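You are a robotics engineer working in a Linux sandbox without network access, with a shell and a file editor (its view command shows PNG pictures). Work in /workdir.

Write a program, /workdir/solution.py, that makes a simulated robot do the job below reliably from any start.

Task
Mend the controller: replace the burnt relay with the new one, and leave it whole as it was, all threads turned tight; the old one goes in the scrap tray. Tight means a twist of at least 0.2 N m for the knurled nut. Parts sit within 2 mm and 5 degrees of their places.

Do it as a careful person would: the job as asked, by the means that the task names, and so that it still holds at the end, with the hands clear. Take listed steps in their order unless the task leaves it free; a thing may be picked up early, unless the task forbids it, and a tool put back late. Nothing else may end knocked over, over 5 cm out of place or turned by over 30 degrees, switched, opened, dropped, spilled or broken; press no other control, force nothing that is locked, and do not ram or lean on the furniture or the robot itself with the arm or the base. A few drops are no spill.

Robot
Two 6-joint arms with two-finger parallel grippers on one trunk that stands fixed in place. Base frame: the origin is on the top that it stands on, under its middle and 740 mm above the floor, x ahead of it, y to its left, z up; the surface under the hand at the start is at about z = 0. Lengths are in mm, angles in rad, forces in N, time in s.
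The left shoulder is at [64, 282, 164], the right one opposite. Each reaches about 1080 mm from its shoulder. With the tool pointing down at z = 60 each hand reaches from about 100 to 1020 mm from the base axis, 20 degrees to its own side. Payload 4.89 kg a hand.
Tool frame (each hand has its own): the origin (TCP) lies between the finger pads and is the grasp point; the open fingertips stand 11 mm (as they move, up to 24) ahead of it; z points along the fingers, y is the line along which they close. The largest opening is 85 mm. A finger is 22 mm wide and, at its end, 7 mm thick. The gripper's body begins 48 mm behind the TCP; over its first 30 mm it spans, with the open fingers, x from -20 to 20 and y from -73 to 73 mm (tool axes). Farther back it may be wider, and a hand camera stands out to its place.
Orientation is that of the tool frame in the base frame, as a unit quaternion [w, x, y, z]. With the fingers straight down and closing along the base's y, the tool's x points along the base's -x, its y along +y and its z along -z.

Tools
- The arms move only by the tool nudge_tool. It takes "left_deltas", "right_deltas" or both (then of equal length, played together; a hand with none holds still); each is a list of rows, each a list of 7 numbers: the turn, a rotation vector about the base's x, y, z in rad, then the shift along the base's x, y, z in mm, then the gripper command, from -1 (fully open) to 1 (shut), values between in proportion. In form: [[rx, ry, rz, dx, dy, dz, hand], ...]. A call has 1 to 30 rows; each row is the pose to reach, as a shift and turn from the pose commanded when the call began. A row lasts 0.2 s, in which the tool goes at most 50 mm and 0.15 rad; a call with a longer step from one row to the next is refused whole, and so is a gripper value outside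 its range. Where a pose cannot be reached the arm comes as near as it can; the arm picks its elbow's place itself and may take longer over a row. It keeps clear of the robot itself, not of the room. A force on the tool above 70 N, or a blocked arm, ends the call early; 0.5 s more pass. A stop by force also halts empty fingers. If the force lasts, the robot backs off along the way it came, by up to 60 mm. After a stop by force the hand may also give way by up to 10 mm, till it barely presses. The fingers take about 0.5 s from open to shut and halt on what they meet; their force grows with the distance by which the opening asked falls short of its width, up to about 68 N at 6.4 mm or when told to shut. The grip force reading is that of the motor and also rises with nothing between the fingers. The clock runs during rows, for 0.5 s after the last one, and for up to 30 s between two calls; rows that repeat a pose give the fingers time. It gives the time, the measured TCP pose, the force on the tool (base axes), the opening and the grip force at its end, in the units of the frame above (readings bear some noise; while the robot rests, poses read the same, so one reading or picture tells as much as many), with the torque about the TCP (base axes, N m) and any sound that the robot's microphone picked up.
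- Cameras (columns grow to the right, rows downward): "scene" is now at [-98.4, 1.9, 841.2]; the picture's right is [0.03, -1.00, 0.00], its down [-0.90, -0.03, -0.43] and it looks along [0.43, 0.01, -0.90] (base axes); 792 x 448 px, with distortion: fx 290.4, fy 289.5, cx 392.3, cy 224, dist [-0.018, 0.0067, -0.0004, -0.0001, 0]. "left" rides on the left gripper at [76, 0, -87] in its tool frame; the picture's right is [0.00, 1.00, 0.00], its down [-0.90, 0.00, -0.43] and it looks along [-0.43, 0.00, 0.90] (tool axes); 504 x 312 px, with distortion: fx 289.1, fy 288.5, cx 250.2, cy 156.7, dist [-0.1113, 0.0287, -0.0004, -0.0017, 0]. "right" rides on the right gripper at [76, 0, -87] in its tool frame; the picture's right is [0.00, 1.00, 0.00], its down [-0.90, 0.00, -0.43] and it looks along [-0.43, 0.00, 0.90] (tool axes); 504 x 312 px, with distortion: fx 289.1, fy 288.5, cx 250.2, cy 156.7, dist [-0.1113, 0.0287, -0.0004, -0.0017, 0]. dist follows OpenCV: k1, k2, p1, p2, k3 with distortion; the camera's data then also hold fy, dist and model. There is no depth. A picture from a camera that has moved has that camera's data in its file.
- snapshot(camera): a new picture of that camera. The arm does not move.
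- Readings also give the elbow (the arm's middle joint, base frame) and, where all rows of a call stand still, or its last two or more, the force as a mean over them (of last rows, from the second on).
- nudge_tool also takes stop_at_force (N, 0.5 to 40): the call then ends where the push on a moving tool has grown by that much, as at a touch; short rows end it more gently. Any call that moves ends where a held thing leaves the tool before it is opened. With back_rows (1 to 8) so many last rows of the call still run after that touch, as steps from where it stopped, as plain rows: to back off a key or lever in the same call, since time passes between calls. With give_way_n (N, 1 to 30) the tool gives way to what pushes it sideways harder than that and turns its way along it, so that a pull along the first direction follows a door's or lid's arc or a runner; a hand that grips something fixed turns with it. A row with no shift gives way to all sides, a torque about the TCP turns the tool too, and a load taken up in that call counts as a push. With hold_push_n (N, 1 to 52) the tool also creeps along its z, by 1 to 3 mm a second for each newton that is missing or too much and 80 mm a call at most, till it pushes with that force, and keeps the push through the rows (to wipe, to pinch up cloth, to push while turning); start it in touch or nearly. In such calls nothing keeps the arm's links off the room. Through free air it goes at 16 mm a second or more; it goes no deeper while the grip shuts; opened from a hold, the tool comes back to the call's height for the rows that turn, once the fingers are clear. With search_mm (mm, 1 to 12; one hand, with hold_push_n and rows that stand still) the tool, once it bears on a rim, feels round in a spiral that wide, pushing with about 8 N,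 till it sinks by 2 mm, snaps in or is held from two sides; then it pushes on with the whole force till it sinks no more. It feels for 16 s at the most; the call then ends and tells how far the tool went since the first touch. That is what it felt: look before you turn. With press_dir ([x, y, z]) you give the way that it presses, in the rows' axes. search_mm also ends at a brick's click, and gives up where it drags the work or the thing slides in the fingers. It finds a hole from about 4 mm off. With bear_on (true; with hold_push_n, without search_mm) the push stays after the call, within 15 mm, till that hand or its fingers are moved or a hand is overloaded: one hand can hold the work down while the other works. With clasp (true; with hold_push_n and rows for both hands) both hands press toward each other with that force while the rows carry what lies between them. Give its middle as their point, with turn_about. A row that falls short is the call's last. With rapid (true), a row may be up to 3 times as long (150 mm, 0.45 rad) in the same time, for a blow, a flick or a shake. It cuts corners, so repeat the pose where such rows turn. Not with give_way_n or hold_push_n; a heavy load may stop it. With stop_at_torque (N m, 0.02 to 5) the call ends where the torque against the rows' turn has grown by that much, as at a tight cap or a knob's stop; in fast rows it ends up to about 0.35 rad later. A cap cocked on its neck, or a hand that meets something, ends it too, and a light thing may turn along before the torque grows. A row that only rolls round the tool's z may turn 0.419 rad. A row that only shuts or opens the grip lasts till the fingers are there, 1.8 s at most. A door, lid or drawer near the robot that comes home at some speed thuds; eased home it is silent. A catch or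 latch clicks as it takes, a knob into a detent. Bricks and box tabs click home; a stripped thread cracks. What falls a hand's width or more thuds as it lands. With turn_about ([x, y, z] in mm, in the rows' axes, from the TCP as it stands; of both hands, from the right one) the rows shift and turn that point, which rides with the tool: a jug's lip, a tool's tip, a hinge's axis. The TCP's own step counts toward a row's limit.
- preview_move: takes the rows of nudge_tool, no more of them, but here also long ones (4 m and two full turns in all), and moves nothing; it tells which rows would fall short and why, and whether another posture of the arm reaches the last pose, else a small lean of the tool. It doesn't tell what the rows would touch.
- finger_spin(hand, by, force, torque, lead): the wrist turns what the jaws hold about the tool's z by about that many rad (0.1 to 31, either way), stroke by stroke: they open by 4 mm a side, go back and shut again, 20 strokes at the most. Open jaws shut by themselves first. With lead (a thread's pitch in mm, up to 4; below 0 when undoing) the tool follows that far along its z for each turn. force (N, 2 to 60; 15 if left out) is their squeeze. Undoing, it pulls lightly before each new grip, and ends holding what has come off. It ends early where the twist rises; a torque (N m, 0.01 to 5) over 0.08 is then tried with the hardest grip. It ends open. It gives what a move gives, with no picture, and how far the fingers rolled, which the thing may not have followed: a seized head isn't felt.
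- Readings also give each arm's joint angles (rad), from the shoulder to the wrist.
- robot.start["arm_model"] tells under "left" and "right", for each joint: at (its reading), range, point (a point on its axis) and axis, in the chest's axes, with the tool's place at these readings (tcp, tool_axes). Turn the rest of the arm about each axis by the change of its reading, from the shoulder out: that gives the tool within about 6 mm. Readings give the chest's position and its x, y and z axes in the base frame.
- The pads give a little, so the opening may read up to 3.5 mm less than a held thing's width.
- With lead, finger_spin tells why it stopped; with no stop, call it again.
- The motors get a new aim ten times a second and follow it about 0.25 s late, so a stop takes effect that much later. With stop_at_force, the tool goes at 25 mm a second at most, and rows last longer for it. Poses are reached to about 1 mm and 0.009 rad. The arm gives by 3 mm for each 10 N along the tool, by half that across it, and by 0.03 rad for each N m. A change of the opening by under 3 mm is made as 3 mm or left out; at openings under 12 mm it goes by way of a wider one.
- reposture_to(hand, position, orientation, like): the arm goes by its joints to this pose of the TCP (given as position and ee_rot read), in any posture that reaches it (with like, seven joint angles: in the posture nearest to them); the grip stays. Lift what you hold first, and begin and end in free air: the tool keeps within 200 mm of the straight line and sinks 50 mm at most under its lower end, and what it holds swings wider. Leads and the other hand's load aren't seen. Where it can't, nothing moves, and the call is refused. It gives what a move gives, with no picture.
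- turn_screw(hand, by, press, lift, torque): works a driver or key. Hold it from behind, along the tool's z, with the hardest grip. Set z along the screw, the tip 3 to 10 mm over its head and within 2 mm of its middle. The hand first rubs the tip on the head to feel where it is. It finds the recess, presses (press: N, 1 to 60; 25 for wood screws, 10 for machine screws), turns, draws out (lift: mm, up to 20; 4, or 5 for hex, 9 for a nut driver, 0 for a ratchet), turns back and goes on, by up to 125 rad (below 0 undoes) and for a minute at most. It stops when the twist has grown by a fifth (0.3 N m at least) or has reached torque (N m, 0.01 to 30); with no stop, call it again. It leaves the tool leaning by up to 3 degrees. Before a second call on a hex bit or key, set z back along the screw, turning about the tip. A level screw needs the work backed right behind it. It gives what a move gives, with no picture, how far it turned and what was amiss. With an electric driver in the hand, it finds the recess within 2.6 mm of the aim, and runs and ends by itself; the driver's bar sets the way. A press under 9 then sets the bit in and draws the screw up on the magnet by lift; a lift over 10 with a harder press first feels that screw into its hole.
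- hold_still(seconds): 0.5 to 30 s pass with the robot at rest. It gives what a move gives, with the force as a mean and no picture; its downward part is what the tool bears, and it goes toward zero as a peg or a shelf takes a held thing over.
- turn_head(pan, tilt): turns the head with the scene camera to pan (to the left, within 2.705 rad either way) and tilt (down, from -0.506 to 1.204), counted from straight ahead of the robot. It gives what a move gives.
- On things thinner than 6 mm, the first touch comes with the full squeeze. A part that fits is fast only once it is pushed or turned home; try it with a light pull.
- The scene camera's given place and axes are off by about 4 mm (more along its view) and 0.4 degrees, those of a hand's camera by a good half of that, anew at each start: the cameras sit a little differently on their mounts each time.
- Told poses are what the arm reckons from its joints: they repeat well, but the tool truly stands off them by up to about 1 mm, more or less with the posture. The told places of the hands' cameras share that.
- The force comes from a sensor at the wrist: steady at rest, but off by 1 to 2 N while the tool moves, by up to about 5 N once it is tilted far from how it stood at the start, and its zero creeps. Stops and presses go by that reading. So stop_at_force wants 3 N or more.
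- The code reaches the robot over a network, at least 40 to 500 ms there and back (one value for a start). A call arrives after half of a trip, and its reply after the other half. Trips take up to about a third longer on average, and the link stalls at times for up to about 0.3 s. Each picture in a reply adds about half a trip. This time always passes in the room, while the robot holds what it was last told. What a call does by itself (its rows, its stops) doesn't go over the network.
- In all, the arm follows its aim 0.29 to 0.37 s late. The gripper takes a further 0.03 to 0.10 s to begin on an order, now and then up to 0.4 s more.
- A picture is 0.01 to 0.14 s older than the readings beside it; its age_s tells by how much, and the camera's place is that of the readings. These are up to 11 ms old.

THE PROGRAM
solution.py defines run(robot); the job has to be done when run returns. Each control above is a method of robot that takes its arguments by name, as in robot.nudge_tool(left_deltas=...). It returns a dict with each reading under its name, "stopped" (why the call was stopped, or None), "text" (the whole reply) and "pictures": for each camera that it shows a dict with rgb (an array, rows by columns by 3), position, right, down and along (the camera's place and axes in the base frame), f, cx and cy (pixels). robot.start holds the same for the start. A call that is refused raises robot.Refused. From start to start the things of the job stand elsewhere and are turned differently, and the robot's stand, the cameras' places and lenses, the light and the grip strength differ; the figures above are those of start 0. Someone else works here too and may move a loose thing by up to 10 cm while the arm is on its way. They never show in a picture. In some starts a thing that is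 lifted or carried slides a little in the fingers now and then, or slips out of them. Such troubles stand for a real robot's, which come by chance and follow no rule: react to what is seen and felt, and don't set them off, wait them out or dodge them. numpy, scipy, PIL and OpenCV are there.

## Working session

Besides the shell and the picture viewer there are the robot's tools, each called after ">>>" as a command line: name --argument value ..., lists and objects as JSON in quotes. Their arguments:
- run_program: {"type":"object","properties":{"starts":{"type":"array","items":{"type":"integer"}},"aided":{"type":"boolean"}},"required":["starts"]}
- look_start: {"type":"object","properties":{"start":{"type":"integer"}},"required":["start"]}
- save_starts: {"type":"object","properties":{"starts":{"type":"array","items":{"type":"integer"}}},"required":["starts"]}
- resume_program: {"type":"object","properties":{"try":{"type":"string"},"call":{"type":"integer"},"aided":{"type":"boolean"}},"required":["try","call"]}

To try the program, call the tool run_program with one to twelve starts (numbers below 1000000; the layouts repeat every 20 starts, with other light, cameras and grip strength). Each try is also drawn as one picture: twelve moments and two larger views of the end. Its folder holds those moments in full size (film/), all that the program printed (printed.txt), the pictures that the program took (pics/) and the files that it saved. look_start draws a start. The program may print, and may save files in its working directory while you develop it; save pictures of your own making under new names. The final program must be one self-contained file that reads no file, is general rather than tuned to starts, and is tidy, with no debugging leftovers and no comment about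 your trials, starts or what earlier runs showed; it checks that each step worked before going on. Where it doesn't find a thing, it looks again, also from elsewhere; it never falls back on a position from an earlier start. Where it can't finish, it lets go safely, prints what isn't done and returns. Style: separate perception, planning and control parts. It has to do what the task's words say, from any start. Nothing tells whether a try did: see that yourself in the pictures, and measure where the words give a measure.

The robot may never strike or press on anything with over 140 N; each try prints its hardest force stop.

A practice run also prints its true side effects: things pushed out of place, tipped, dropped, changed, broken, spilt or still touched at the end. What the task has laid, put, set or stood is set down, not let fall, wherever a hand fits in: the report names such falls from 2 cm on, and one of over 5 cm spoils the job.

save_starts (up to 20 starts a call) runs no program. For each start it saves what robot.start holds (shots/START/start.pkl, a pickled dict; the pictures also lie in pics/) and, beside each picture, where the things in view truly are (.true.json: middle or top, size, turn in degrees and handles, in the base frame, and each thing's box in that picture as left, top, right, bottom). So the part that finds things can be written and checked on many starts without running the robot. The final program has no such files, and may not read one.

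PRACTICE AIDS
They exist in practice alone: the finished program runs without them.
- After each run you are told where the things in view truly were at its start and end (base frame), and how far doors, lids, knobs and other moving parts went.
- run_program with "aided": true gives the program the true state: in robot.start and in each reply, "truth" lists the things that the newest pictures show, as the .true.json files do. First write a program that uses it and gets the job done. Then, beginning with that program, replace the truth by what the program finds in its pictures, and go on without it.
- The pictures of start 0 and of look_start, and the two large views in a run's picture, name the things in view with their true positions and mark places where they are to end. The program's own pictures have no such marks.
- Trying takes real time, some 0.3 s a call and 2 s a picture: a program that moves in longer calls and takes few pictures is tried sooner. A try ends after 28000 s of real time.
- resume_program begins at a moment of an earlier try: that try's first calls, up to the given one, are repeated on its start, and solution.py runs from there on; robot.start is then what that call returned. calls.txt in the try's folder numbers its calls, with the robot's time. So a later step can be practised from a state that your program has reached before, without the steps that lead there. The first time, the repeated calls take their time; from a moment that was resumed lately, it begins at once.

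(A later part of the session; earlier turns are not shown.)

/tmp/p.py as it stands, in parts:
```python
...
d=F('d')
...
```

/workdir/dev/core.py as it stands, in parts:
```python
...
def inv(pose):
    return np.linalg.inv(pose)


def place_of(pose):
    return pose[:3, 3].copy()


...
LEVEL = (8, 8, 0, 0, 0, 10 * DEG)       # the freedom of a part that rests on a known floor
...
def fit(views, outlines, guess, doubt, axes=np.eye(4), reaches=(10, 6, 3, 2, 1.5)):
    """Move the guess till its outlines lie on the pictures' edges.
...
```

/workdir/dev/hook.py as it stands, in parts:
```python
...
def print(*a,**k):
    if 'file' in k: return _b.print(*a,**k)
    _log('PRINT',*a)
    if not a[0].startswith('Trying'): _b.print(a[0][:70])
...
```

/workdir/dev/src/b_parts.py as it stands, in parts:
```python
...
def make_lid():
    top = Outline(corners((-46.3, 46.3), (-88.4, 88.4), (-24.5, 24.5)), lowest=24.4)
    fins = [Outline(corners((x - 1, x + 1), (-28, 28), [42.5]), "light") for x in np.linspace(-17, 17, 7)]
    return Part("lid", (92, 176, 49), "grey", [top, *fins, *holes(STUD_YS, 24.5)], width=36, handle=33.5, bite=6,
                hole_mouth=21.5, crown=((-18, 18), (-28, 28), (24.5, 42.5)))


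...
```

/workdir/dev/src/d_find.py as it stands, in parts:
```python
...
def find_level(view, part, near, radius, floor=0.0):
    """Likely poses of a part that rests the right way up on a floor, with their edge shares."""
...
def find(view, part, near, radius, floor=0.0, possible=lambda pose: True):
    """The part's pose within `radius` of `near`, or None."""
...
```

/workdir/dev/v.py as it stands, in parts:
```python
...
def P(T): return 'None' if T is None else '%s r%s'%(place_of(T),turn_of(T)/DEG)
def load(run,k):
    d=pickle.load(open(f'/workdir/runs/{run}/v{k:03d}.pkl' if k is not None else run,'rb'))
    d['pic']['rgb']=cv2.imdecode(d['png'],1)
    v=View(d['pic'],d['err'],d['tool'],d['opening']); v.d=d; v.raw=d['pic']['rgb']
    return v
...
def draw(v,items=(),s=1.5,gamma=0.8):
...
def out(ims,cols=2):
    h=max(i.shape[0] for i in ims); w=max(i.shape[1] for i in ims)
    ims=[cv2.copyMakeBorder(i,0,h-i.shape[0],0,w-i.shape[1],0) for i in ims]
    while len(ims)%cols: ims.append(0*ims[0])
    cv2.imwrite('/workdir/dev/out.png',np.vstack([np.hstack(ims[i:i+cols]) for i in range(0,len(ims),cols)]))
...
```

>>> run_program --starts '[0,5,10,14,12,15,16,18,19]' --aided true

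```text
start 0: the program ran to its end; ended at 766 s after 389 calls; force stops 0; side effects: none; picture: runs/024_start0/film.png
truly, at the start (base frame, mm): finned lid middle [270.0, 60.0, 56.0], turned -90.0 degrees; new relay middle [154.0, 68.0, 14.0], turned -125.0 degrees; knurled nut middle [270.0, 132.0, 78.0], turned -90.0 degrees; knurled nut middle [270.0, -12.0, 78.0], turned -90.0 degrees; scrap tray top [254.0, -179.0, 4.0], turned -62.0 degrees; parts bin middle [590.0, -305.0, 35.0], turned -91.0 degrees; heat sink middle [560.0, -306.0, 14.0], turned -91.0 degrees; heat sink middle [619.0, -305.0, 14.0], turned -92.0 degrees; leaflet middle [525.0, 173.0, 133.0], turned -89.0 degrees; capacitor middle [545.0, -428.0, 23.0], turned -88.0 degrees; capacitor middle [588.0, -428.0, 23.0], turned -87.0 degrees; parts bin middle [590.0, -450.0, 35.0], turned -88.0 degrees; capacitor middle [547.0, -474.0, 23.0], turned -90.0 degrees; scrap tray middle [254.0, -179.0, 11.0], turned -62.0 degrees; capacitor middle [590.0, -473.0, 23.0], turned -88.0 degrees; controller base middle [270.0, 60.0, 44.0], turned -90.0 degrees
truly, at the end (base frame, mm): finned lid middle [270.0, 59.0, 55.0], turned -90.0 degrees; knurled nut middle [270.0, 132.0, 78.0], turned 156.0 degrees; knurled nut middle [270.0, -12.0, 78.0], turned -31.0 degrees; burnt relay middle [255.0, -180.0, 21.0], turned -90.0 degrees; scrap tray top [254.0, -179.0, 4.0], turned -62.0 degrees; capacitor middle [547.0, -474.0, 23.0], turned -90.0 degrees; capacitor middle [545.0, -428.0, 23.0], turned -88.0 degrees; capacitor middle [590.0, -473.0, 23.0], turned -88.0 degrees; parts bin middle [590.0, -450.0, 35.0], turned -88.0 degrees; capacitor middle [588.0, -428.0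, 23.0], turned -87.0 degrees; heat sink middle [560.0, -306.0, 14.0], turned -91.0 degrees; parts bin middle [590.0, -305.0, 35.0], turned -91.0 degrees; heat sink middle [619.0, -305.0, 14.0], turned -92.0 degrees; leaflet middle [525.0, 173.0, 133.0], turned -89.0 degrees
The relay is replaced and the controller is closed and tight.

start 5: the program ran to its end; ended at 710 s after 380 calls; force stops 0; side effects: none; picture: runs/024_start5/film.png
truly, at the start (base frame, mm): finned lid middle [220.0, 60.0, 56.0], turned -90.0 degrees; new relay middle [186.0, 279.0, 14.0], turned -155.0 degrees; knurled nut middle [220.0, 132.0, 78.0], turned -90.0 degrees; knurled nut middle [220.0, -12.0, 78.0], turned -90.0 degrees; scrap tray top [237.0, -203.0, 4.0], turned -80.0 degrees; leaflet middle [484.0, 145.0, 133.0], turned -92.0 degrees; parts bin middle [540.0, -305.0, 35.0], turned -91.0 degrees; controller base middle [220.0, 60.0, 44.0], turned -90.0 degrees; heat sink middle [569.0, -305.0, 14.0], turned -92.0 degrees; heat sink middle [510.0, -306.0, 14.0], turned -91.0 degrees; capacitor middle [538.0, -429.0, 23.0], turned -87.0 degrees; capacitor middle [495.0, -428.0, 23.0], turned -88.0 degrees; parts bin middle [540.0, -450.0, 35.0], turned -88.0 degrees; capacitor middle [540.0, -474.0, 23.0], turned -88.0 degrees; capacitor middle [497.0, -474.0, 23.0], turned -90.0 degrees
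truly, at the end (base frame, mm): finned lid middle [220.0, 60.0, 55.0], turned -90.0 degrees; knurled nut middle [220.0, 132.0, 78.0], turned 148.0 degrees; knurled nut middle [220.0, -12.0, 78.0], turned -2.0 degrees; burnt relay middle [237.0, -202.0, 21.0], turned -90.0 degrees; scrap tray top [237.0, -203.0, 4.0], turned -80.0 degrees; capacitor middle [497.0, -474.0, 23.0], turned -90.0 degrees; capacitor middle [495.0, -428.0, 23.0], turned -88.0 degrees; capacitor middle [540.0, -474.0, 23.0], turned -88.0 degrees; parts bin middle [540.0, -450.0, 35.0], turned -88.0 degrees; capacitor middle [538.0, -429.0, 23.0], turned -87.0 degrees; heat sink middle [510.0, -306.0, 14.0], turned -91.0 degrees; parts bin middle [540.0, -305.0, 35.0], turned -91.0 degrees; heat sink middle [569.0, -305.0, 14.0], turned -92.0 degrees
The relay is replaced and the controller is closed and tight.

start 10: the program ran to its end; ended at 858 s after 398 calls; force stops 0; side effects: none; picture: runs/024_start10/film.png
truly, at the start (base frame, mm): finned lid middle [270.0, 60.0, 56.0], turned -90.0 degrees; new relay middle [378.0, 42.0, 14.0], turned -159.0 degrees; knurled nut middle [270.0, 132.0, 78.0], turned -90.0 degrees; knurled nut middle [270.0, -12.0, 78.0], turned -90.0 degrees; scrap tray top [348.0, -167.0, 4.0], turned -107.0 degrees; leaflet middle [554.0, 131.0, 133.0], turned -95.0 degrees; parts bin middle [590.0, -305.0, 35.0], turned -91.0 degrees; heat sink middle [560.0, -306.0, 14.0], turned -91.0 degrees; heat sink middle [619.0, -305.0, 14.0], turned -92.0 degrees; scrap tray middle [348.0, -167.0, 11.0], turned -107.0 degrees; capacitor middle [545.0, -428.0, 23.0], turned -88.0 degrees; capacitor middle [588.0, -428.0, 23.0],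 turned -87.0 degrees; parts bin middle [590.0, -450.0, 35.0], turned -88.0 degrees; controller base middle [270.0, 60.0, 44.0], turned -90.0 degrees; capacitor middle [547.0, -474.0, 23.0], turned -90.0 degrees; capacitor middle [590.0, -473.0, 23.0], turned -88.0 degrees
truly, at the end (base frame, mm): finned lid middle [270.0, 60.0, 55.0], turned -90.0 degrees; knurled nut middle [270.0, 132.0, 78.0], turned 159.0 degrees; knurled nut middle [270.0, -12.0, 78.0], turned -38.0 degrees; burnt relay middle [349.0, -167.0, 21.0], turned -90.0 degrees; scrap tray top [348.0, -167.0, 4.0], turned -107.0 degrees; capacitor middle [547.0, -474.0, 23.0], turned -90.0 degrees; capacitor middle [545.0, -428.0, 23.0], turned -88.0 degrees; capacitor middle [590.0, -473.0, 23.0], turned -88.0 degrees; capacitor middle [588.0, -428.0, 23.0], turned -87.0 degrees; parts bin middle [590.0, -450.0, 35.0], turned -88.0 degrees; heat sink middle [560.0, -306.0, 14.0], turned -91.0 degrees; parts bin middle [590.0, -305.0, 35.0], turned -91.0 degrees; heat sink middle [619.0, -305.0, 14.0], turned -92.0 degrees
The relay is replaced and the controller is closed and tight.

start 14: the program ran to its end; ended at 908 s after 426 calls; force stops 0; side effects: none; picture: runs/024_start14/film.png
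truly, at the start (base frame, mm): finned lid middle [220.0, 110.0, 56.0], turned -90.0 degrees; new relay middle [93.0, 168.0, 14.0], turned 162.0 degrees; knurled nut middle [220.0, 182.0, 78.0], turned -90.0 degrees; knurled nut middle [220.0, 38.0, 78.0], turned -90.0 degrees; scrap tray top [347.0, -118.0, 4.0], turned -117.0 degrees; leaflet middle [503.0, 204.0, 133.0], turned -95.0 degrees; parts bin middle [540.0, -255.0, 35.0], turned -91.0 degrees; heat sink middle [569.0, -255.0, 14.0], turned -92.0 degrees; heat sink middle [510.0, -256.0, 14.0], turned -91.0 degrees; scrap tray middle [347.0, -118.0, 11.0], turned -117.0 degrees; tray middle [940.0, 470.0, 71.0], turned 90.0 degrees; capacitor middle [538.0, -378.0, 23.0], turned -87.0 degrees; capacitor middle [495.0, -378.0, 23.0], turned -88.0 degrees
truly, at the end (base frame, mm): finned lid middle [220.0, 110.0, 55.0], turned -90.0 degrees; knurled nut middle [220.0, 182.0, 78.0], turned 114.0 degrees; knurled nut middle [220.0, 38.0, 78.0], turned 173.0 degrees; burnt relay middle [347.0, -118.0, 21.0], turned -90.0 degrees; scrap tray top [347.0, -118.0, 4.0], turned -117.0 degrees; capacitor middle [497.0, -424.0, 23.0], turned -90.0 degrees; capacitor middle [540.0, -423.0, 23.0], turned -88.0 degrees; capacitor middle [495.0, -378.0, 23.0], turned -88.0 degrees; parts bin middle [540.0, -400.0, 35.0], turned -88.0 degrees; capacitor middle [538.0, -378.0, 23.0], turned -87.0 degrees; leaflet middle [503.0, 204.0, 133.0], turned -95.0 degrees; heat sink middle [510.0, -256.0, 14.0], turned -91.0 degrees; parts bin middle [540.0, -255.0, 35.0], turned -91.0 degrees; heat sink middle [569.0, -255.0, 14.0], turned -92.0 degrees
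The relay is replaced and the controller is closed and tight.

start 12: the program ran to its end; ended at 921 s after 473 calls; force stops 0; side effects: none; picture: runs/024_start12/film.png
truly, at the start (base frame, mm): finned lid middle [320.0, 60.0, 56.0], turned -90.0 degrees; new relay middle [347.0, 350.0, 14.0], turned -97.0 degrees; knurled nut middle [320.0, 132.0, 78.0], turned -90.0 degrees; knurled nut middle [320.0, -12.0, 78.0], turned -90.0 degrees; scrap tray top [313.0, -226.0, 4.0], turned -96.0 degrees; leaflet middle [631.0, 81.0, 133.0], turned -89.0 degrees; heat sink middle [610.0, -306.0, 14.0], turned -91.0 degrees; parts bin middle [640.0, -305.0, 35.0], turned -91.0 degrees; heat sink middle [669.0, -305.0, 14.0], turned -92.0 degrees; capacitor middle [595.0, -428.0, 23.0], turned -88.0 degrees; scrap tray middle [313.0, -226.0, 11.0], turned -96.0 degrees; capacitor middle [638.0, -429.0, 23.0], turned -87.0 degrees; parts bin middle [640.0, -450.0, 35.0], turned -88.0 degrees; controller base middle [320.0, 60.0, 44.0], turned -90.0 degrees; capacitor middle [597.0, -474.0, 23.0], turned -90.0 degrees; capacitor middle [640.0, -474.0, 23.0], turned -88.0 degrees
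truly, at the end (base frame, mm): finned lid middle [320.0, 60.0, 55.0], turned -90.0 degrees; knurled nut middle [320.0, 132.0, 78.0], turned -18.0 degrees; knurled nut middle [320.0, -12.0, 78.0], turned -80.0 degrees; burnt relay middle [313.0, -226.0, 21.0], turned -90.0 degrees; scrap tray top [313.0, -226.0, 4.0], turned -96.0 degrees; capacitor middle [597.0, -474.0, 23.0], turned -90.0 degrees; capacitor middle [595.0, -428.0, 23.0], turned -88.0 degrees; capacitor middle [640.0, -474.0, 23.0], turned -88.0 degrees; capacitor middle [638.0, -429.0, 23.0], turned -87.0 degrees; parts bin middle [640.0, -450.0, 35.0], turned -88.0 degrees; heat sink middle [610.0, -306.0, 14.0], turned -91.0 degrees; parts bin middle [640.0, -305.0, 35.0], turned -91.0 degrees
The relay is replaced and the controller is closed and tight.

start 15: the program ran to its end; ended at 779 s after 413 calls; force stops 0; side effects: none; picture: runs/024_start15/film.png
truly, at the start (base frame, mm): finned lid middle [270.0, 110.0, 56.0], turned -90.0 degrees; new relay middle [164.0, 70.0, 14.0], turned -18.0 degrees; knurled nut middle [270.0, 182.0, 78.0], turned -90.0 degrees; knurled nut middle [270.0, 38.0, 78.0], turned -90.0 degrees; scrap tray top [361.0, -173.0, 4.0], turned -123.0 degrees; leaflet middle [567.0, 112.0, 133.0], turned -93.0 degrees; parts bin middle [590.0, -255.0, 35.0], turned -91.0 degrees; heat sink middle [560.0, -256.0, 14.0], turned -91.0 degrees; heat sink middle [619.0, -255.0, 14.0], turned -92.0 degrees; scrap tray middle [361.0, -173.0, 11.0], turned -123.0 degrees; capacitor middle [545.0, -378.0, 23.0], turned -88.0 degrees; capacitor middle [588.0, -378.0, 23.0], turned -87.0 degrees; parts bin middle [590.0, -400.0, 35.0],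 turned -88.0 degrees; capacitor middle [547.0, -424.0, 23.0], turned -90.0 degrees
truly, at the end (base frame, mm): finned lid middle [271.0, 110.0, 55.0], turned -90.0 degrees; knurled nut middle [270.0, 182.0, 78.0], turned 137.0 degrees; knurled nut middle [270.0, 38.0, 78.0], turned -144.0 degrees; burnt relay middle [361.0, -172.0, 21.0], turned -90.0 degrees; scrap tray top [361.0, -173.0, 4.0], turned -123.0 degrees; capacitor middle [547.0, -424.0, 23.0], turned -90.0 degrees; capacitor middle [545.0, -378.0, 23.0], turned -88.0 degrees; capacitor middle [590.0, -423.0, 23.0], turned -88.0 degrees; parts bin middle [590.0, -400.0, 35.0], turned -88.0 degrees; capacitor middle [588.0, -378.0, 23.0], turned -87.0 degrees; heat sink middle [560.0, -256.0, 14.0], turned -91.0 degrees
The relay is replaced and the controller is closed and tight.

start 16: the program ran to its end; ended at 745 s after 372 calls; force stops 0; side effects: none; picture: runs/024_start16/film.png
truly, at the start (base frame, mm): finned lid middle [320.0, 110.0, 56.0], turned -90.0 degrees; new relay middle [200.0, 159.0, 14.0], turned -138.0 degrees; knurled nut middle [320.0, 182.0, 78.0], turned -90.0 degrees; knurled nut middle [320.0, 38.0, 78.0], turned -90.0 degrees; scrap tray top [429.0, -94.0, 4.0], turned -81.0 degrees; leaflet middle [620.0, 103.0, 133.0], turned -95.0 degrees; heat sink middle [610.0, -256.0, 14.0], turned -91.0 degrees; scrap tray middle [429.0, -94.0, 11.0], turned -81.0 degrees; parts bin middle [640.0, -255.0, 35.0], turned -91.0 degrees; heat sink middle [669.0, -255.0, 14.0], turned -92.0 degrees; controller base middle [320.0, 110.0, 44.0], turned -90.0 degrees; capacitor middle [595.0, -378.0, 23.0], turned -88.0 degrees; capacitor middle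 [638.0, -378.0, 23.0], turned -87.0 degrees; parts bin middle [640.0, -400.0, 35.0], turned -88.0 degrees; capacitor middle [597.0, -424.0, 23.0], turned -90.0 degrees; capacitor middle [640.0, -423.0, 23.0], turned -88.0 degrees
truly, at the end (base frame, mm): finned lid middle [320.0, 110.0, 55.0], turned -90.0 degrees; knurled nut middle [320.0, 182.0, 78.0], turned 10.0 degrees; knurled nut middle [320.0, 38.0, 78.0], turned -56.0 degrees; burnt relay middle [429.0, -94.0, 21.0], turned -90.0 degrees; scrap tray top [429.0, -94.0, 4.0], turned -81.0 degrees; capacitor middle [597.0, -424.0, 23.0], turned -90.0 degrees; capacitor middle [595.0, -378.0, 23.0], turned -88.0 degrees; capacitor middle [640.0, -423.0, 23.0], turned -88.0 degrees; parts bin middle [640.0, -400.0, 35.0], turned -88.0 degrees; capacitor middle [638.0, -378.0, 23.0], turned -87.0 degrees
The relay is replaced and the controller is closed and tight.

start 18: the program ran to its end; ended at 749 s after 429 calls; force stops 0; side effects: none; picture: runs/024_start18/film.png
truly, at the start (base frame, mm): finned lid middle [270.0, 10.0, 56.0], turned -90.0 degrees; new relay middle [379.0, 95.0, 14.0], turned 175.0 degrees; knurled nut middle [270.0, 82.0, 78.0], turned -90.0 degrees; knurled nut middle [270.0, -62.0, 78.0], turned -90.0 degrees; scrap tray top [346.0, -263.0, 4.0], turned -63.0 degrees; leaflet middle [547.0, 73.0, 133.0], turned -87.0 degrees; heat sink middle [560.0, -356.0, 14.0], turned -91.0 degrees; parts bin middle [590.0, -355.0, 35.0], turned -91.0 degrees; scrap tray middle [346.0, -263.0, 11.0], turned -63.0 degrees; heat sink middle [619.0, -355.0, 14.0], turned -92.0 degrees; capacitor middle [545.0, -478.0, 23.0], turned -88.0 degrees; capacitor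 middle [588.0, -479.0, 23.0], turned -87.0 degrees; parts bin middle [590.0, -500.0, 35.0], turned -88.0 degrees; capacitor middle [547.0, -524.0, 23.0], turned -90.0 degrees; capacitor middle [590.0, -524.0, 23.0], turned -88.0 degrees; controller base middle [270.0, 10.0, 44.0], turned -90.0 degrees
truly, at the end (base frame, mm): finned lid middle [270.0, 10.0, 55.0], turned -90.0 degrees; knurled nut middle [270.0, 82.0, 78.0], turned 175.0 degrees; knurled nut middle [270.0, -62.0, 78.0], turned -143.0 degrees; burnt relay middle [346.0, -262.0, 21.0], turned -90.0 degrees; scrap tray top [346.0, -263.0, 4.0], turned -63.0 degrees; capacitor middle [547.0, -524.0, 23.0], turned -90.0 degrees; capacitor middle [545.0, -478.0, 23.0], turned -88.0 degrees; capacitor middle [590.0, -524.0, 23.0], turned -88.0 degrees; capacitor middle [588.0, -479.0, 23.0], turned -87.0 degrees; parts bin middle [590.0, -500.0, 35.0], turned -88.0 degrees; heat sink middle [560.0, -356.0, 14.0], turned -91.0 degrees; parts bin middle [590.0, -355.0, 35.0], turned -91.0 degrees; heat sink middle [619.0, -355.0, 14.0], turned -92.0 degrees; scrap tray middle [346.0, -263.0, 11.0], turned -63.0 degrees
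The relay is replaced and the controller is closed and tight.

start 19: the program ran to its end; ended at 691 s after 381 calls; force stops 0; side effects: none; picture: runs/024_start19/film.png
truly, at the start (base frame, mm): finned lid middle [320.0, 110.0, 56.0], turned -90.0 degrees; new relay middle [436.0, 91.0, 14.0], turned 97.0 degrees; knurled nut middle [320.0, 182.0, 78.0], turned -90.0 degrees; knurled nut middle [320.0, 38.0, 78.0], turned -90.0 degrees; scrap tray top [437.0, -113.0, 4.0], turned -86.0 degrees; leaflet middle [632.0, 59.0, 133.0], turned -92.0 degrees; heat sink middle [610.0, -256.0, 14.0], turned -91.0 degrees; scrap tray middle [437.0, -113.0, 11.0], turned -86.0 degrees; parts bin middle [640.0, -255.0, 35.0], turned -91.0 degrees; heat sink middle [669.0, -255.0, 14.0], turned -92.0 degrees; capacitor middle [595.0, -378.0, 23.0], turned -88.0 degrees; capacitor middle [638.0, -378.0, 23.0], turned -87.0 degrees; parts bin middle [640.0, -400.0, 35.0], turned -88.0 degrees; capacitor middle [597.0, -424.0, 23.0], turned -90.0 degrees; capacitor middle [640.0, -423.0, 23.0], turned -88.0 degrees; tray middle [1040.0, 470.0, 71.0], turned 90.0 degrees
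truly, at the end (base frame, mm): finned lid middle [320.0, 110.0, 55.0], turned -90.0 degrees; knurled nut middle [320.0, 182.0, 78.0], turned -11.0 degrees; knurled nut middle [320.0, 38.0, 78.0], turned -69.0 degrees; burnt relay middle [438.0, -112.0, 21.0], turned -90.0 degrees; scrap tray top [437.0, -113.0, 4.0], turned -86.0 degrees; capacitor middle [597.0, -424.0, 23.0], turned -90.0 degrees; capacitor middle [595.0, -378.0, 23.0], turned -88.0 degrees; capacitor middle [640.0, -423.0, 23.0], turned -88.0 degrees; parts bin middle [640.0, -400.0, 35.0], turned -88.0 degrees; capacitor middle [638.0, -378.0, 23.0], turned -87.0 degrees
The relay is replaced and the controller is closed and tight.
```

```bash
cd /workdir && dev/S 024; for s in 0 5 10 14 12 15 16 18 19; do grep -E "T (new relay|hold-down bar)" runs/024_start$s/log.txt | awk '{k=$2; a[k]=$0} END{for(k in a) printf "%s ;", a[k]; print ""}' | cut -c1-200; done
```

```text
start0: 
start5: 
start10: 
start12: fingers did not get new relay; there is no room to set new relay down
start14: bar slipped @feel<lift<pick 170,-120,38; lid does not go over studs
start15: 
start16: 
start18: lid slipped @travel<put_back 369,341,154
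start19: 
   T hold-down bar [270.0, 59.0, 63.0] -90.0 0 [58.0, 68.0] ;   T new relay [270.0, 60.0, 41.0] -90.0 0 [24.0, 58.0] ;
   T hold-down bar [220.0, 60.0, 63.0] -90.0 0 [58.0, 68.0] ;   T new relay [220.0, 60.0, 41.0] -90.0 0 [24.0, 58.0] ;
   T hold-down bar [270.0, 59.0, 63.0] -90.0 0 [58.0, 68.0] ;   T new relay [270.0, 60.0, 41.0] -90.0 0 [24.0, 58.0] ;
   T hold-down bar [220.0, 110.0, 63.0] -90.0 0 [58.0, 69.0] ;   T new relay [220.0, 110.0, 41.0] -90.0 0 [24.0, 59.0] ;
   T hold-down bar [320.0, 60.0, 95.0] -90.0 0 [90.0, 100.0] ;   T new relay [320.0, 60.0, 41.0] -90.0 0 [24.0, 58.0] ;
   T hold-down bar [270.0, 111.0, 63.0] -90.0 0 [58.0, 68.0] ;   T new relay [270.0, 110.0, 41.0] -90.0 0 [24.0, 58.0] ;
   T hold-down bar [320.0, 110.0, 64.0] -89.0 0 [58.0, 69.0] ;   T new relay [320.0, 110.0, 42.0] -90.0 0 [24.0, 59.0] ;
   T hold-down bar [270.0, 10.0, 63.0] -90.0 0 [58.0, 69.0] ;   T new relay [270.0, 10.0, 41.0] -90.0 1 [24.0, 58.0] ;
   T hold-down bar [321.0, 110.0, 91.0] -90.0 0 [86.0, 96.0] ;   T new relay [320.0, 110.0, 41.0] -90.0 0 [24.0, 58.0] ;
```

View /workdir/runs/024_start12/film.png

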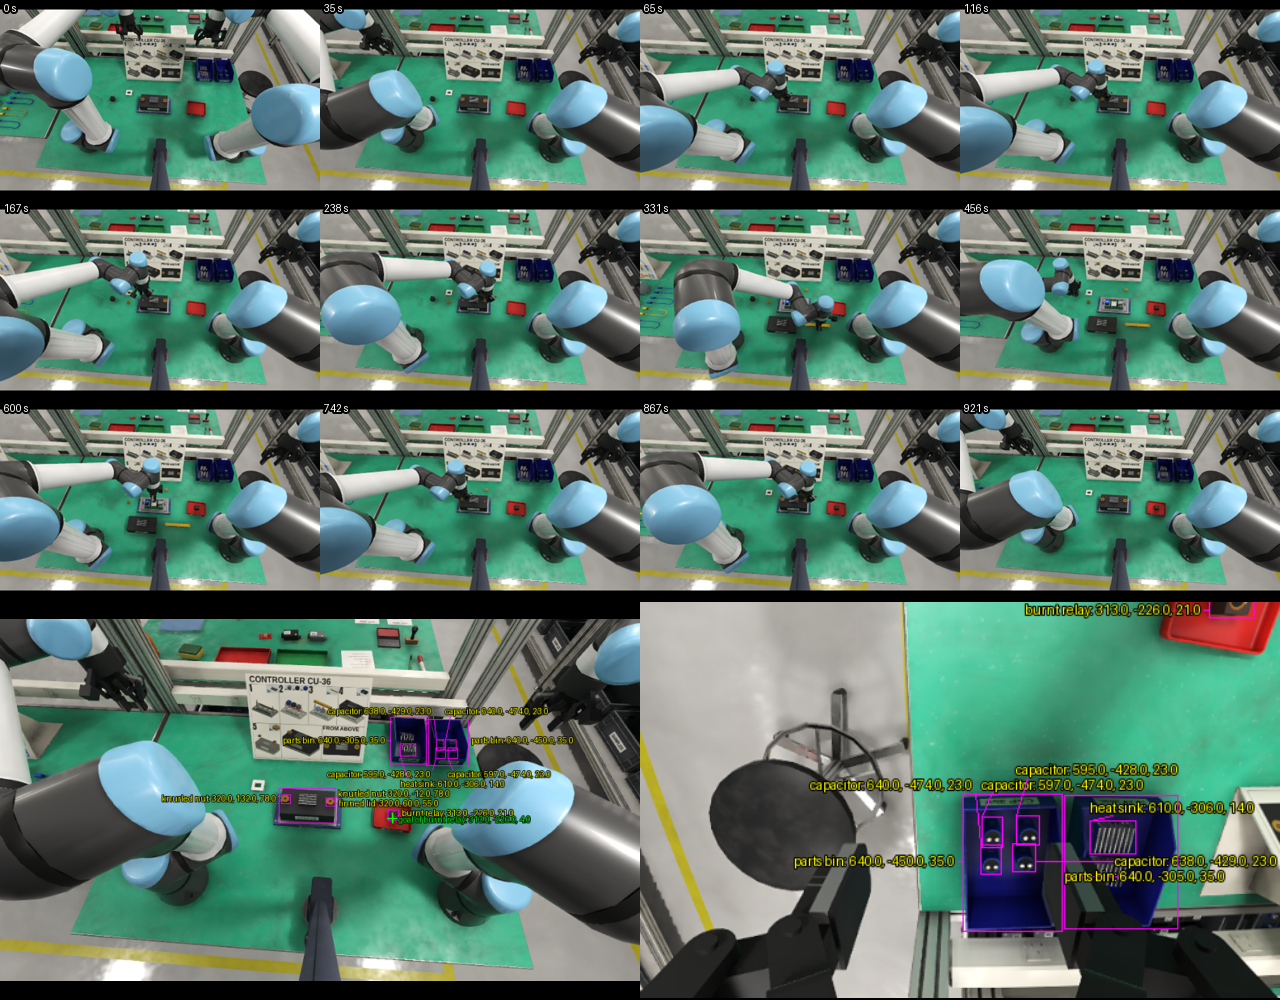

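```bash
cd /workdir && KEEP=1 W=150 dev/L 024_start12 "did not get" 12 40; echo ------; KEEP=1 W=150 dev/L 024_start14 "does not go over" 42 3 | head -40
```

```text
C 495.1 set_opening<release<set_down l [380.1 327.2 34.6] e [-0.1 0. -0.1] F [-1.2 -0.8 0.6] w 40.4 
C 496.8 settle<release<set_down l [353.2 293.7 77.5] e [-0.8 0.1 0.5] F [-0.2 0.3 0.1] w 40.4 
C 500.9 travel<measure_base<plug_in_new_relay l [320.9 71.9 135.3] e [0.2 -0.1 0.3] F [-0.2 -0.2 -0.7] w 85.2 
P v039 left look<look<measure_base
 T new relay [389.0, 340.0, 17.0] -128.0 0 [0.0, 34.0]
 fit measure_base [320.6 59.6 0.] r[0. 0. 0.2] 0.88
C 504.5 travel<pick<fetch l [388.9 340.8 101.8] e [-1.1 0.8 0.2] F [0.6 0.3 0.] w 43.2 
P v040 left look<look<pick
 find new relay [390.1 340.1 21.] r[0. 0. -37.7]
C 507.2 settle<pick<fetch l [389.6 340.3 63.8] e [-0.5 0.2 0.2] F [0.3 0.2 0.1] w 43.2 
C 509.1 feel<pick<fetch l [389.9 340.5 41.2] e [-0.2 0.4 -0.4] F [0.1 0. -0.2] w 43.2 
C 510.7 set_opening<close_on<pick l [389.9 340.5 41.1] e [-0.2 0.4 -0.5] F [0.7 -0.1 0.2] w 0.0 
TROUBLE the fingers did not get the new relay
PRINT Trying again: the fingers did not get the new relay.
C 513.4 feel<back_off l [389.8 340.5 86.5] e [-0.3 0.4 -0.1] F [0.6 0. -0.5] w 0.0 
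C 516.8 travel<measure_base<plug_in_new_relay l [320.4 72. 134.3] e [-0.1 0.4 -0.7] F [0.6 0.5 0.3] w 85.2 
P v041 left look<look<measure_base
 T new relay [480.0, 316.0, 14.0] -118.0 90 [0.0, 28.0]
 fit measure_base [320.7 59.9 0.] r[0. 0. 0.2] 0.88
C 520.4 travel<pick<fetch l [389.3 340.3 102.1] e [-0.8 0.2 0.5] F [0.8 -0.2 0.3] w 42.8 
P v042 left look<look<pick
 find new relay [477.6 318.2 14.] r[-21.5 -88.1 -21.5]
C 524.6 travel<pick<take l [477.3 318.5 94.4] e [-0.3 0.3 -0.2] F [0. 0. 0.7] w 42.8 
P v043 left look<look<pick
 find new relay [477.1 317.8 14.] r[-21.6 -88.1 -21.6]
C 527.3 settle<pick<take l [476.9 318.4 56.6] e [-0.2 0.6 0.] F [0.4 0.3 0.2] w 42.8 
C 529.3 feel<pick<take l [477.1 318.3 35.] e [-0. 0.5 0.4] F [-0.2 0.5 0.9] w 42.8 
C 530.6 set_opening<close_on<pick l [477. 318.3 35.2] e [-0.1 0.5 0.6] F [0.1 -0.4 0.3] w 28.0 
P v044 left look<note_load<close_on
 find_gripped new relay [-0.6 -0.1 21.2] d[-0.3 -0.1 0.]
C 532.6 feel<lift<pick l [476.7 318.3 46.7] e [-0.4 0.5 0.1] F [0.3 0.1 -0.1] w 28.0 
TROUBLE there is no room to set the new relay down
PRINT Trying again: there is no room to set the new relay down.
C 537.8 feel<back_off l [476.9 318.2 91.4] e [-0.2 0.4 -0.2] F [0.3 -0.1 0.1] w 28.0 
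C 541.3 travel<set_aside<stand_up l [448.9 360.3 57.2] e [-0.5 0.6 0.] F [0.7 -0.1 -0.4] w 28.0 
P v045 left look<check_grip<set_aside
 T new relay [452.0, 362.0, 36.0] -58.0 90 [22.0, 50.0]
 find_carried new relay d[0. 0. 0.3] dr[0. 0. 0.] at [449.5 360.5 35.7]
C 542.9 set_down<set_aside<stand_up l [448.8 360.3 57.2] e [-0.7 0.6 0.] F [0.6 0. 0.] w 28.0 
C 544.6 feel<lower_onto<set_down l [449. 360.3 40.4] e [-0.5 0.6 -0.1] F [0.2 0.4 0.2] w 28.0 
C 546.7 feel<lower_onto<set_down l [449.1 360.2 35.] e [0. 0. 0.] F [0.4 -0.1 0.4] w 28.0 TOUCH
C 548.1 set_opening<release<set_down l [449.1 360.2 34.9] e [0. 0. -0.1] F [0. -0.3 0.1] w 40.4 
C 550.1 settle<release<set_down l [448.8 360. 95.4] e [-0.2 -0.3 0.4] F [0.6 0. -0.1] w 40.4 
C 555.8 travel<pick<stand_up l [416. 324.9 94.9] e [0.2 -0.2 -0.1] F [-0.5 -1. 0.6] w 43.6 
C 557.5 travel<pick<stand_up l [402.5 329.9 71.7] e [-0.2 -0.2 -0.2] F [-0.6 -0.5 0.6] w 43.6 
P v046 left look<look<pick
 T new relay [452.0, 362.0, 14.0] -58.0 90 [0.0, 28.0]
 find new relay [449.6 360.5 14.] r[24.9 -87.5 24.9]
C 560.1 settle<pick<stand_up l [425. 344.9 44.6] e [0.1 -0.3 -0.5] F [-0.4 -0.6 0.5] w 43.6 
C 562.0 feel<pick<stand_up l [438.1 352.8 29.] e [-0.1 -0.6 -0.5] F [-0.9 0.1 0.8] w 43.6 
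C 564.2 set_opening<close_on<pick l [438.6 352.9 29.1] e [0.4 -0.5 -0.4] F [-0.8 -0.2 0.9] w 28.0 
P v047 left look<note_load<close_on
 T new relay [453.0, 362.0, 14.0] -58.0 90 [0.0, 28.0]
------
C 574.7 settle<pick<fetch l [333.4 -259.2 96.4] e [-0.1 0.4 -0.5] F [0.1 1.2 0.3] w 50.7 
C 576.7 feel<pick<fetch l [333.2 -259.4 74.9] e [-0.3 0.2 0.] F [0.3 0. -0.5] w 50.7 
C 579.2 set_opening<close_on<pick l [333.2 -259.3 75.2] e [-0.3 0.3 0.3] F [0.3 -0.8 -0.6] w 35.9 
P v044 left look<note_load<close_on
 find_gripped lid [-0.3 0.2 50.7] d[0.1 0.2 0.]
C 581.2 feel<lift<pick l [333.8 -260.1 87.7] e [0.3 -0.5 0.8] F [0.1 0.3 -2.4] w 35.9 
C 587.5 travel<put_back l [220.5 110.9 165.3] e [-0. -0. 0.1] F [0.6 -0.8 -2.2] w 35.9 
P v045 left look<check_grip<thread_on_studs
 T finned lid [220.0, 107.0, 124.0] -90.0 0 [90.0, 157.0]
 find_carried lid d[0. -0.2 0.1] dr[-0. -0. 0.] at [220.7 111.2 114.5]
C 589.6 settle<thread_on_studs<put_back l [220.6 110.8 165.3] e [0.3 -0.1 0.1] F [0.6 -0.8 -2.1] w 35.9 
C 593.0 feel<thread_on_studs<put_back l [220.3 111. 109.4] e [-0. 0.1 0.1] F [0.5 -0.4 -1.9] w 35.9 
C 595.4 feel<thread_on_studs<put_back l [220.2 111. 106.4] e [0. 0. 0.] F [0.6 -0.2 -2.1] w 35.9 TOUCH
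C 597.1 settle<thread_on_studs<put_back l [220.4 111.3 115.1] e [0.1 0.4 -0.2] F [0.4 -0.1 -2.8] w 35.9 
P v046 left look<check_grip<thread_on_studs
 T finned lid [220.0, 107.0, 73.0] -90.0 0 [39.0, 108.0]
 find_carried lid d[0. 0.4 -0.] dr[0. 0. -0.] at [219.8 111.2 64.4]
C 599.3 settle<thread_on_studs<put_back l [221.5 111.1 115.5] e [-0.1 0.1 0.2] F [0.5 0.4 -2.5] w 35.9 
C 600.7 feel<thread_on_studs<put_back l [221.4 111.2 109.4] e [-0.2 0.2 0.2] F [0.4 0.4 -2.1] w 35.9 
C 603.3 feel<thread_on_studs<put_back l [221.3 111.2 106.7] e [0. 0. 0.] F [-0.1 0.1 -2.3] w 35.9 TOUCH
C 605.1 settle<thread_on_studs<put_back l [222. 110.8 114.8] e [0.4 -0.2 -0.4] F [0.6 -0.3 -2.7] w 35.9 
P v047 left look<check_grip<thread_on_studs
 T finned lid [221.0, 106.0, 73.0] -90.0 0 [39.0, 107.0]
 find_carried lid d[-0. -0.2 -0.1] dr[0. 0. 0.] at [221.6 111. 64.2]
C 607.2 settle<thread_on_studs<put_back l [221. 111.5 115.] e [0.1 -0.2 -0.2] F [0.4 -0.1 -2.9] w 35.9 
C 609.0 feel<thread_on_studs<put_back l [221.4 111.5 110.8] e [0. 0. 0.] F [0.5 0.5 -2.] w 35.9 TOUCH
C 612.2 feel<put_back l [220.5 111.3 165.3] e [0. 0.4 0.2] F [0.3 0.5 -2.4] w 35.9 
 PREVIEW 8 [0. 0. 1.1 109.7 -370.9 -90. 1.] left hand would fall short: row 4, 5, 6, 7, 8 (row 4: joint 6 at its end (1 is at the shoulder); short by 
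 PREVIEW 7 [0. -0. 1.6 109.7 -370.8 -90. 1.] left hand would fall short: row 4, 5, 6, 7 (row 4: joint 6 at its end (1 is at the shoulder); short by 29
C 619.0 travel<set_aside<put_back l [329.5 -260.1 97.1] e [-0.3 0.1 0.] F [0.1 0.3 -2.4] w 35.9 
P v048 left look<check_grip<set_aside
 T finned lid [325.0, -261.0, 51.0] -179.0 1 [16.0, 86.0]
 find_carried lid d[0.1 0.1 5.1] dr[-0. 0. 0.] at [329.8 -260.1 41.4]
C 620.8 set_down<set_aside<put_back l [329.5 -260. 97.2] e [-0.5 0.2 0.1] F [0. 0.2 -2.2] w 35.9 
C 622.4 feel<lower_onto<set_down l [329.5 -259.9 85.4] e [-0.5 0.3 0.2] F [0.1 -0.1 -2.] w 35.9 
C 624.4 feel<lower_onto<set_down l [329.4 -259.9 80.6] e [0. 0. 0.] F [-0.4 0.2 -0.6] w 35.9 TOUCH
C 625.8 set_opening<release<set_down l [329.6 -260. 80.9] e [0.2 -0.1 0.3] F [0.5 0.1 -0.3] w 48.1 
C 627.8 settle<release<set_down l [330.1 -259.8 140.4] e [0.5 -0. -0.2] F [0.6 0. -1.1] w 48.1 
C 633.3 travel<measure_base<put_back l [220.7 123.1 135.3] e [0.4 -0. 0.3] F [0.8 -0.3 -0.3] w 85.3 
P v049 left look<look<measure_base
```

```bash
cd /workdir/dev && KEEP=1 W=150 ./L 024_start14 "P v043" 3 3; python3 - <<'E'
from v import *
ims=[]; lid=make_lid()
v=load('024_start14',43); pose=[p for n,p,_,_ in v.d['parts'] if n=='lid'][0]; lid.pose=pose
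print(P(pose)); 
for p,s in find_level(v,lid,place_of(pose),130): print(P(p),s)
print([ (P(p),s) for p,s in [fit([v],lid.outlines,pose,LEVEL,reaches=(4,3,2,1.5))]])
f=find(v,lid,place_of(pose),130)
ims.append(draw(v,[(lid.outlines,f,(0,255,0))],1.5))
for k in (44,45,46):
    v=load('024_start14',k); lp=v.d['load_pose'] if k>44 else inv(v.tool)@f
    print(k,fit([v],lid.outlines,v.tool@lp,np.zeros(6)+1e-6,reaches=(1.5,))[1])
    ims.append(draw(v,[(lid.outlines,v.tool@lp,(0,255,0))],1.5))
out(ims)
E
```

```text
 fit is_seated [220.7 111.6 63.] r[0. 0. 0.3] 0.87
STEP put_back 565.8 cpu 8
C 572.0 travel<pick<fetch l [330.1 -260.2 135.] e [0.1 -0.2 0.1] F [0.5 0.1 0.5] w 50.7 
P v043 left look<look<pick
 find lid [333.5 -259.6 24.5] r[0. 0. -89.7]
C 574.7 settle<pick<fetch l [333.4 -259.2 96.4] e [-0.1 0.4 -0.5] F [0.1 1.2 0.3] w 50.7 
C 576.7 feel<pick<fetch l [333.2 -259.4 74.9] e [-0.3 0.2 0.] F [0.3 0. -0.5] w 50.7 
[ 330.  -260.    24.5] r[  0.   -0.  -89.6]
[ 333.5 -259.6   24.5] r[ 0.   0.  90.3] 0.8165829145728644
[('[ 329.5 -259.6   24.5] r[  0.   -0.  -89.7]', np.float64(1.0))]
44 0.22418879056047197
45 0.7794117647058824
46 0.39705882352941174
```

View /workdir/dev/out.png

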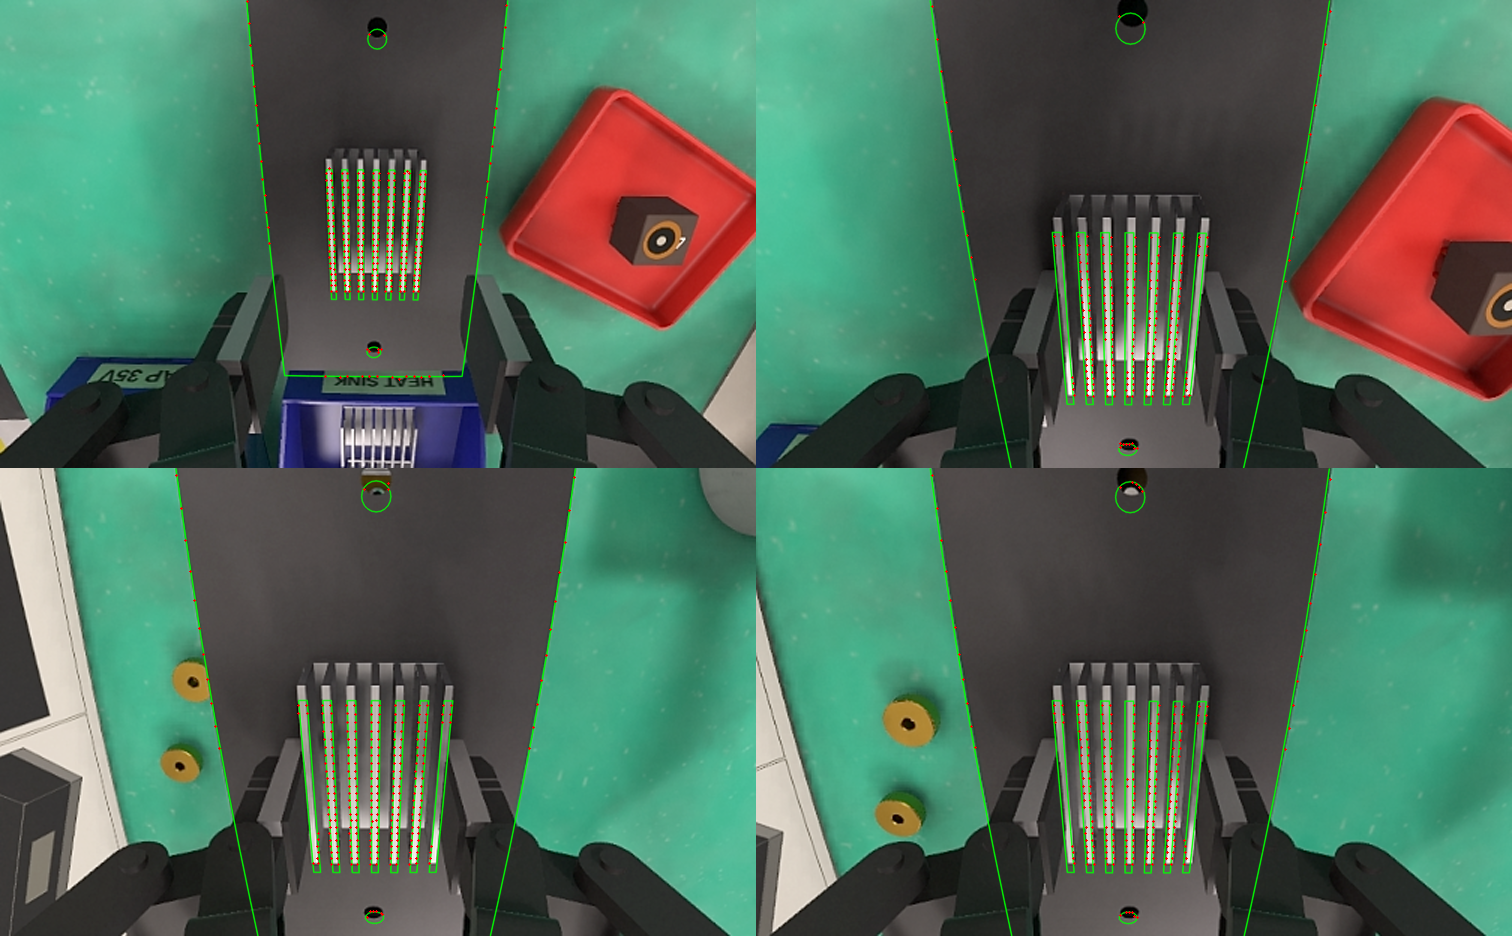

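```bash
cd /workdir/dev && grep -E "^P " ../runs/024_start12/log.txt | awk '{printf "%s %s; ", $2, $4}' | sed 's/look<//g' | cut -c1-1800; python3 - <<'E'
from v import *
out([draw(load('024_start12',k),[],1.3) for k in (2,12,19,21,22,23)],2)
E
```

```text
v001 overview<survey; v002 survey; v003 survey; v004 survey; v005 survey; v006 survey; v007 overview<places<search; v008 look_over; v009 overview<places<search; v010 look_over; v011 reach_for_nut; v012 note_load<unscrew; v013 check_grip<set_aside; v014 reach_for_nut; v015 note_load<unscrew; v016 note_load<unscrew; v017 check_grip<set_aside; v018 take_off; v019 note_load<close_on; v020 check_grip<set_aside; v021 take_off; v022 note_load<close_on; v023 check_grip<set_aside; v024 measure_base; v025 note_load<close_on; v026 check_grip<scrap_burnt_relay; v027 pick; v028 note_load<close_on; v029 check_grip<set_aside; v030 pick; v031 note_load<close_on; v032 check_grip<set_aside; v033 pick; v034 note_load<close_on; v035 check_grip<set_aside; v036 pick; v037 note_load<close_on; v038 check_grip<set_aside; v039 measure_base; v040 pick; v041 measure_base; v042 pick; v043 pick; v044 note_load<close_on; v045 check_grip<set_aside; v046 pick; v047 note_load<close_on; v048 check_grip<set_aside; v049 measure_base; v050 pick; v051 note_load<close_on; v052 check_grip<plug_in_new_relay; v053 measure_base; v054 pick; v055 note_load<close_on; v056 check_grip<thread_on_studs; v057 put_back; v058 pick; v059 note_load<close_on; v060 check_grip<thread_on_studs; v061 put_back; v062 start_nut; v063 pick; v064 note_load<close_on; v065 check_grip<start_nut; v066 screw_on; v067 start_nut; v068 pick; v069 note_load<close_on; v070 check_grip<start_nut; v071 screw_on; v072 overview<inspect; 
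```

View /workdir/dev/out.png

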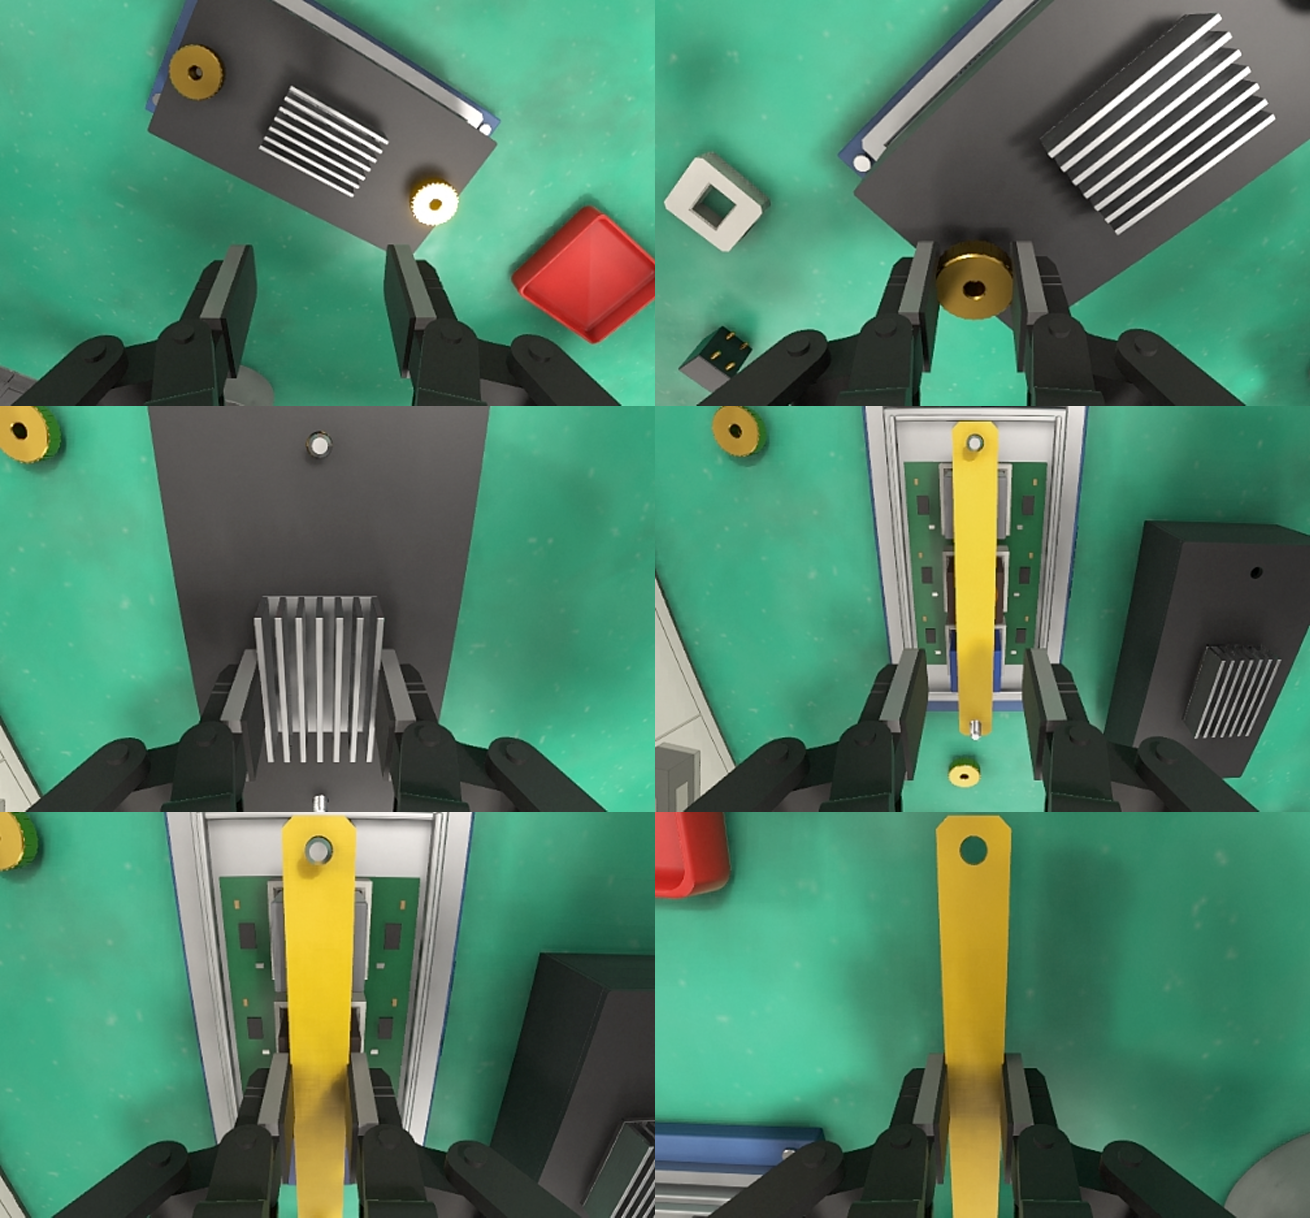

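```bash
cd /workdir/dev && python3 - <<'E'
from v import *
ims=[]
for run,k in (('024_start12',21),('024_start12',63),('024_start14',45),('024_start5',24),('024_start15',24),('024_start18',24),('024_start19',3),('024_start0',27)):
    v=load(run,k); r,g,b=cv2.split(v.rgb); val=v.rgb.max(2); m=np.median(val[v.mat])
    brass=v.gold|v.clear&(b<0.5*g-4)&(r<1.6*g)
    dark=v.grey*np.clip((1.0-val/m)/0.5,0,1)
    print(run,k,v.d['who'],np.median((b/g)[v.mat]).round(2),np.percentile((b/g)[v.mat],1).round(2),m)
    o=np.dstack([dark*255,dark*255+brass*200*(dark==0),np.maximum(dark,brass)*255]).clip(0,255).astype(np.uint8)
    ims+=[cv2.resize(i,None,fx=.7,fy=.7,interpolation=cv2.INTER_AREA) for i in (draw(v,[],1),o)]
out(ims,4)
E
```

```text
024_start12 21 look<look<take_off 0.73 0.56 144.75285
024_start12 63 look<look<pick 0.75 0.72 183.43773
024_start14 45 look<check_grip<thread_on_studs 0.75 0.71 149.27493
024_start5 24 look<check_grip<scrap_burnt_relay 0.74 0.67 167.22649
024_start15 24 look<check_grip<scrap_burnt_relay 0.82 0.73 198.43298
024_start18 24 look<note_load<close_on 0.7 0.54 112.34611
024_start19 3 look<survey 0.71 0.67 126.752174
024_start0 27 look<check_grip<set_aside 0.72 0.63 111.188896
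```

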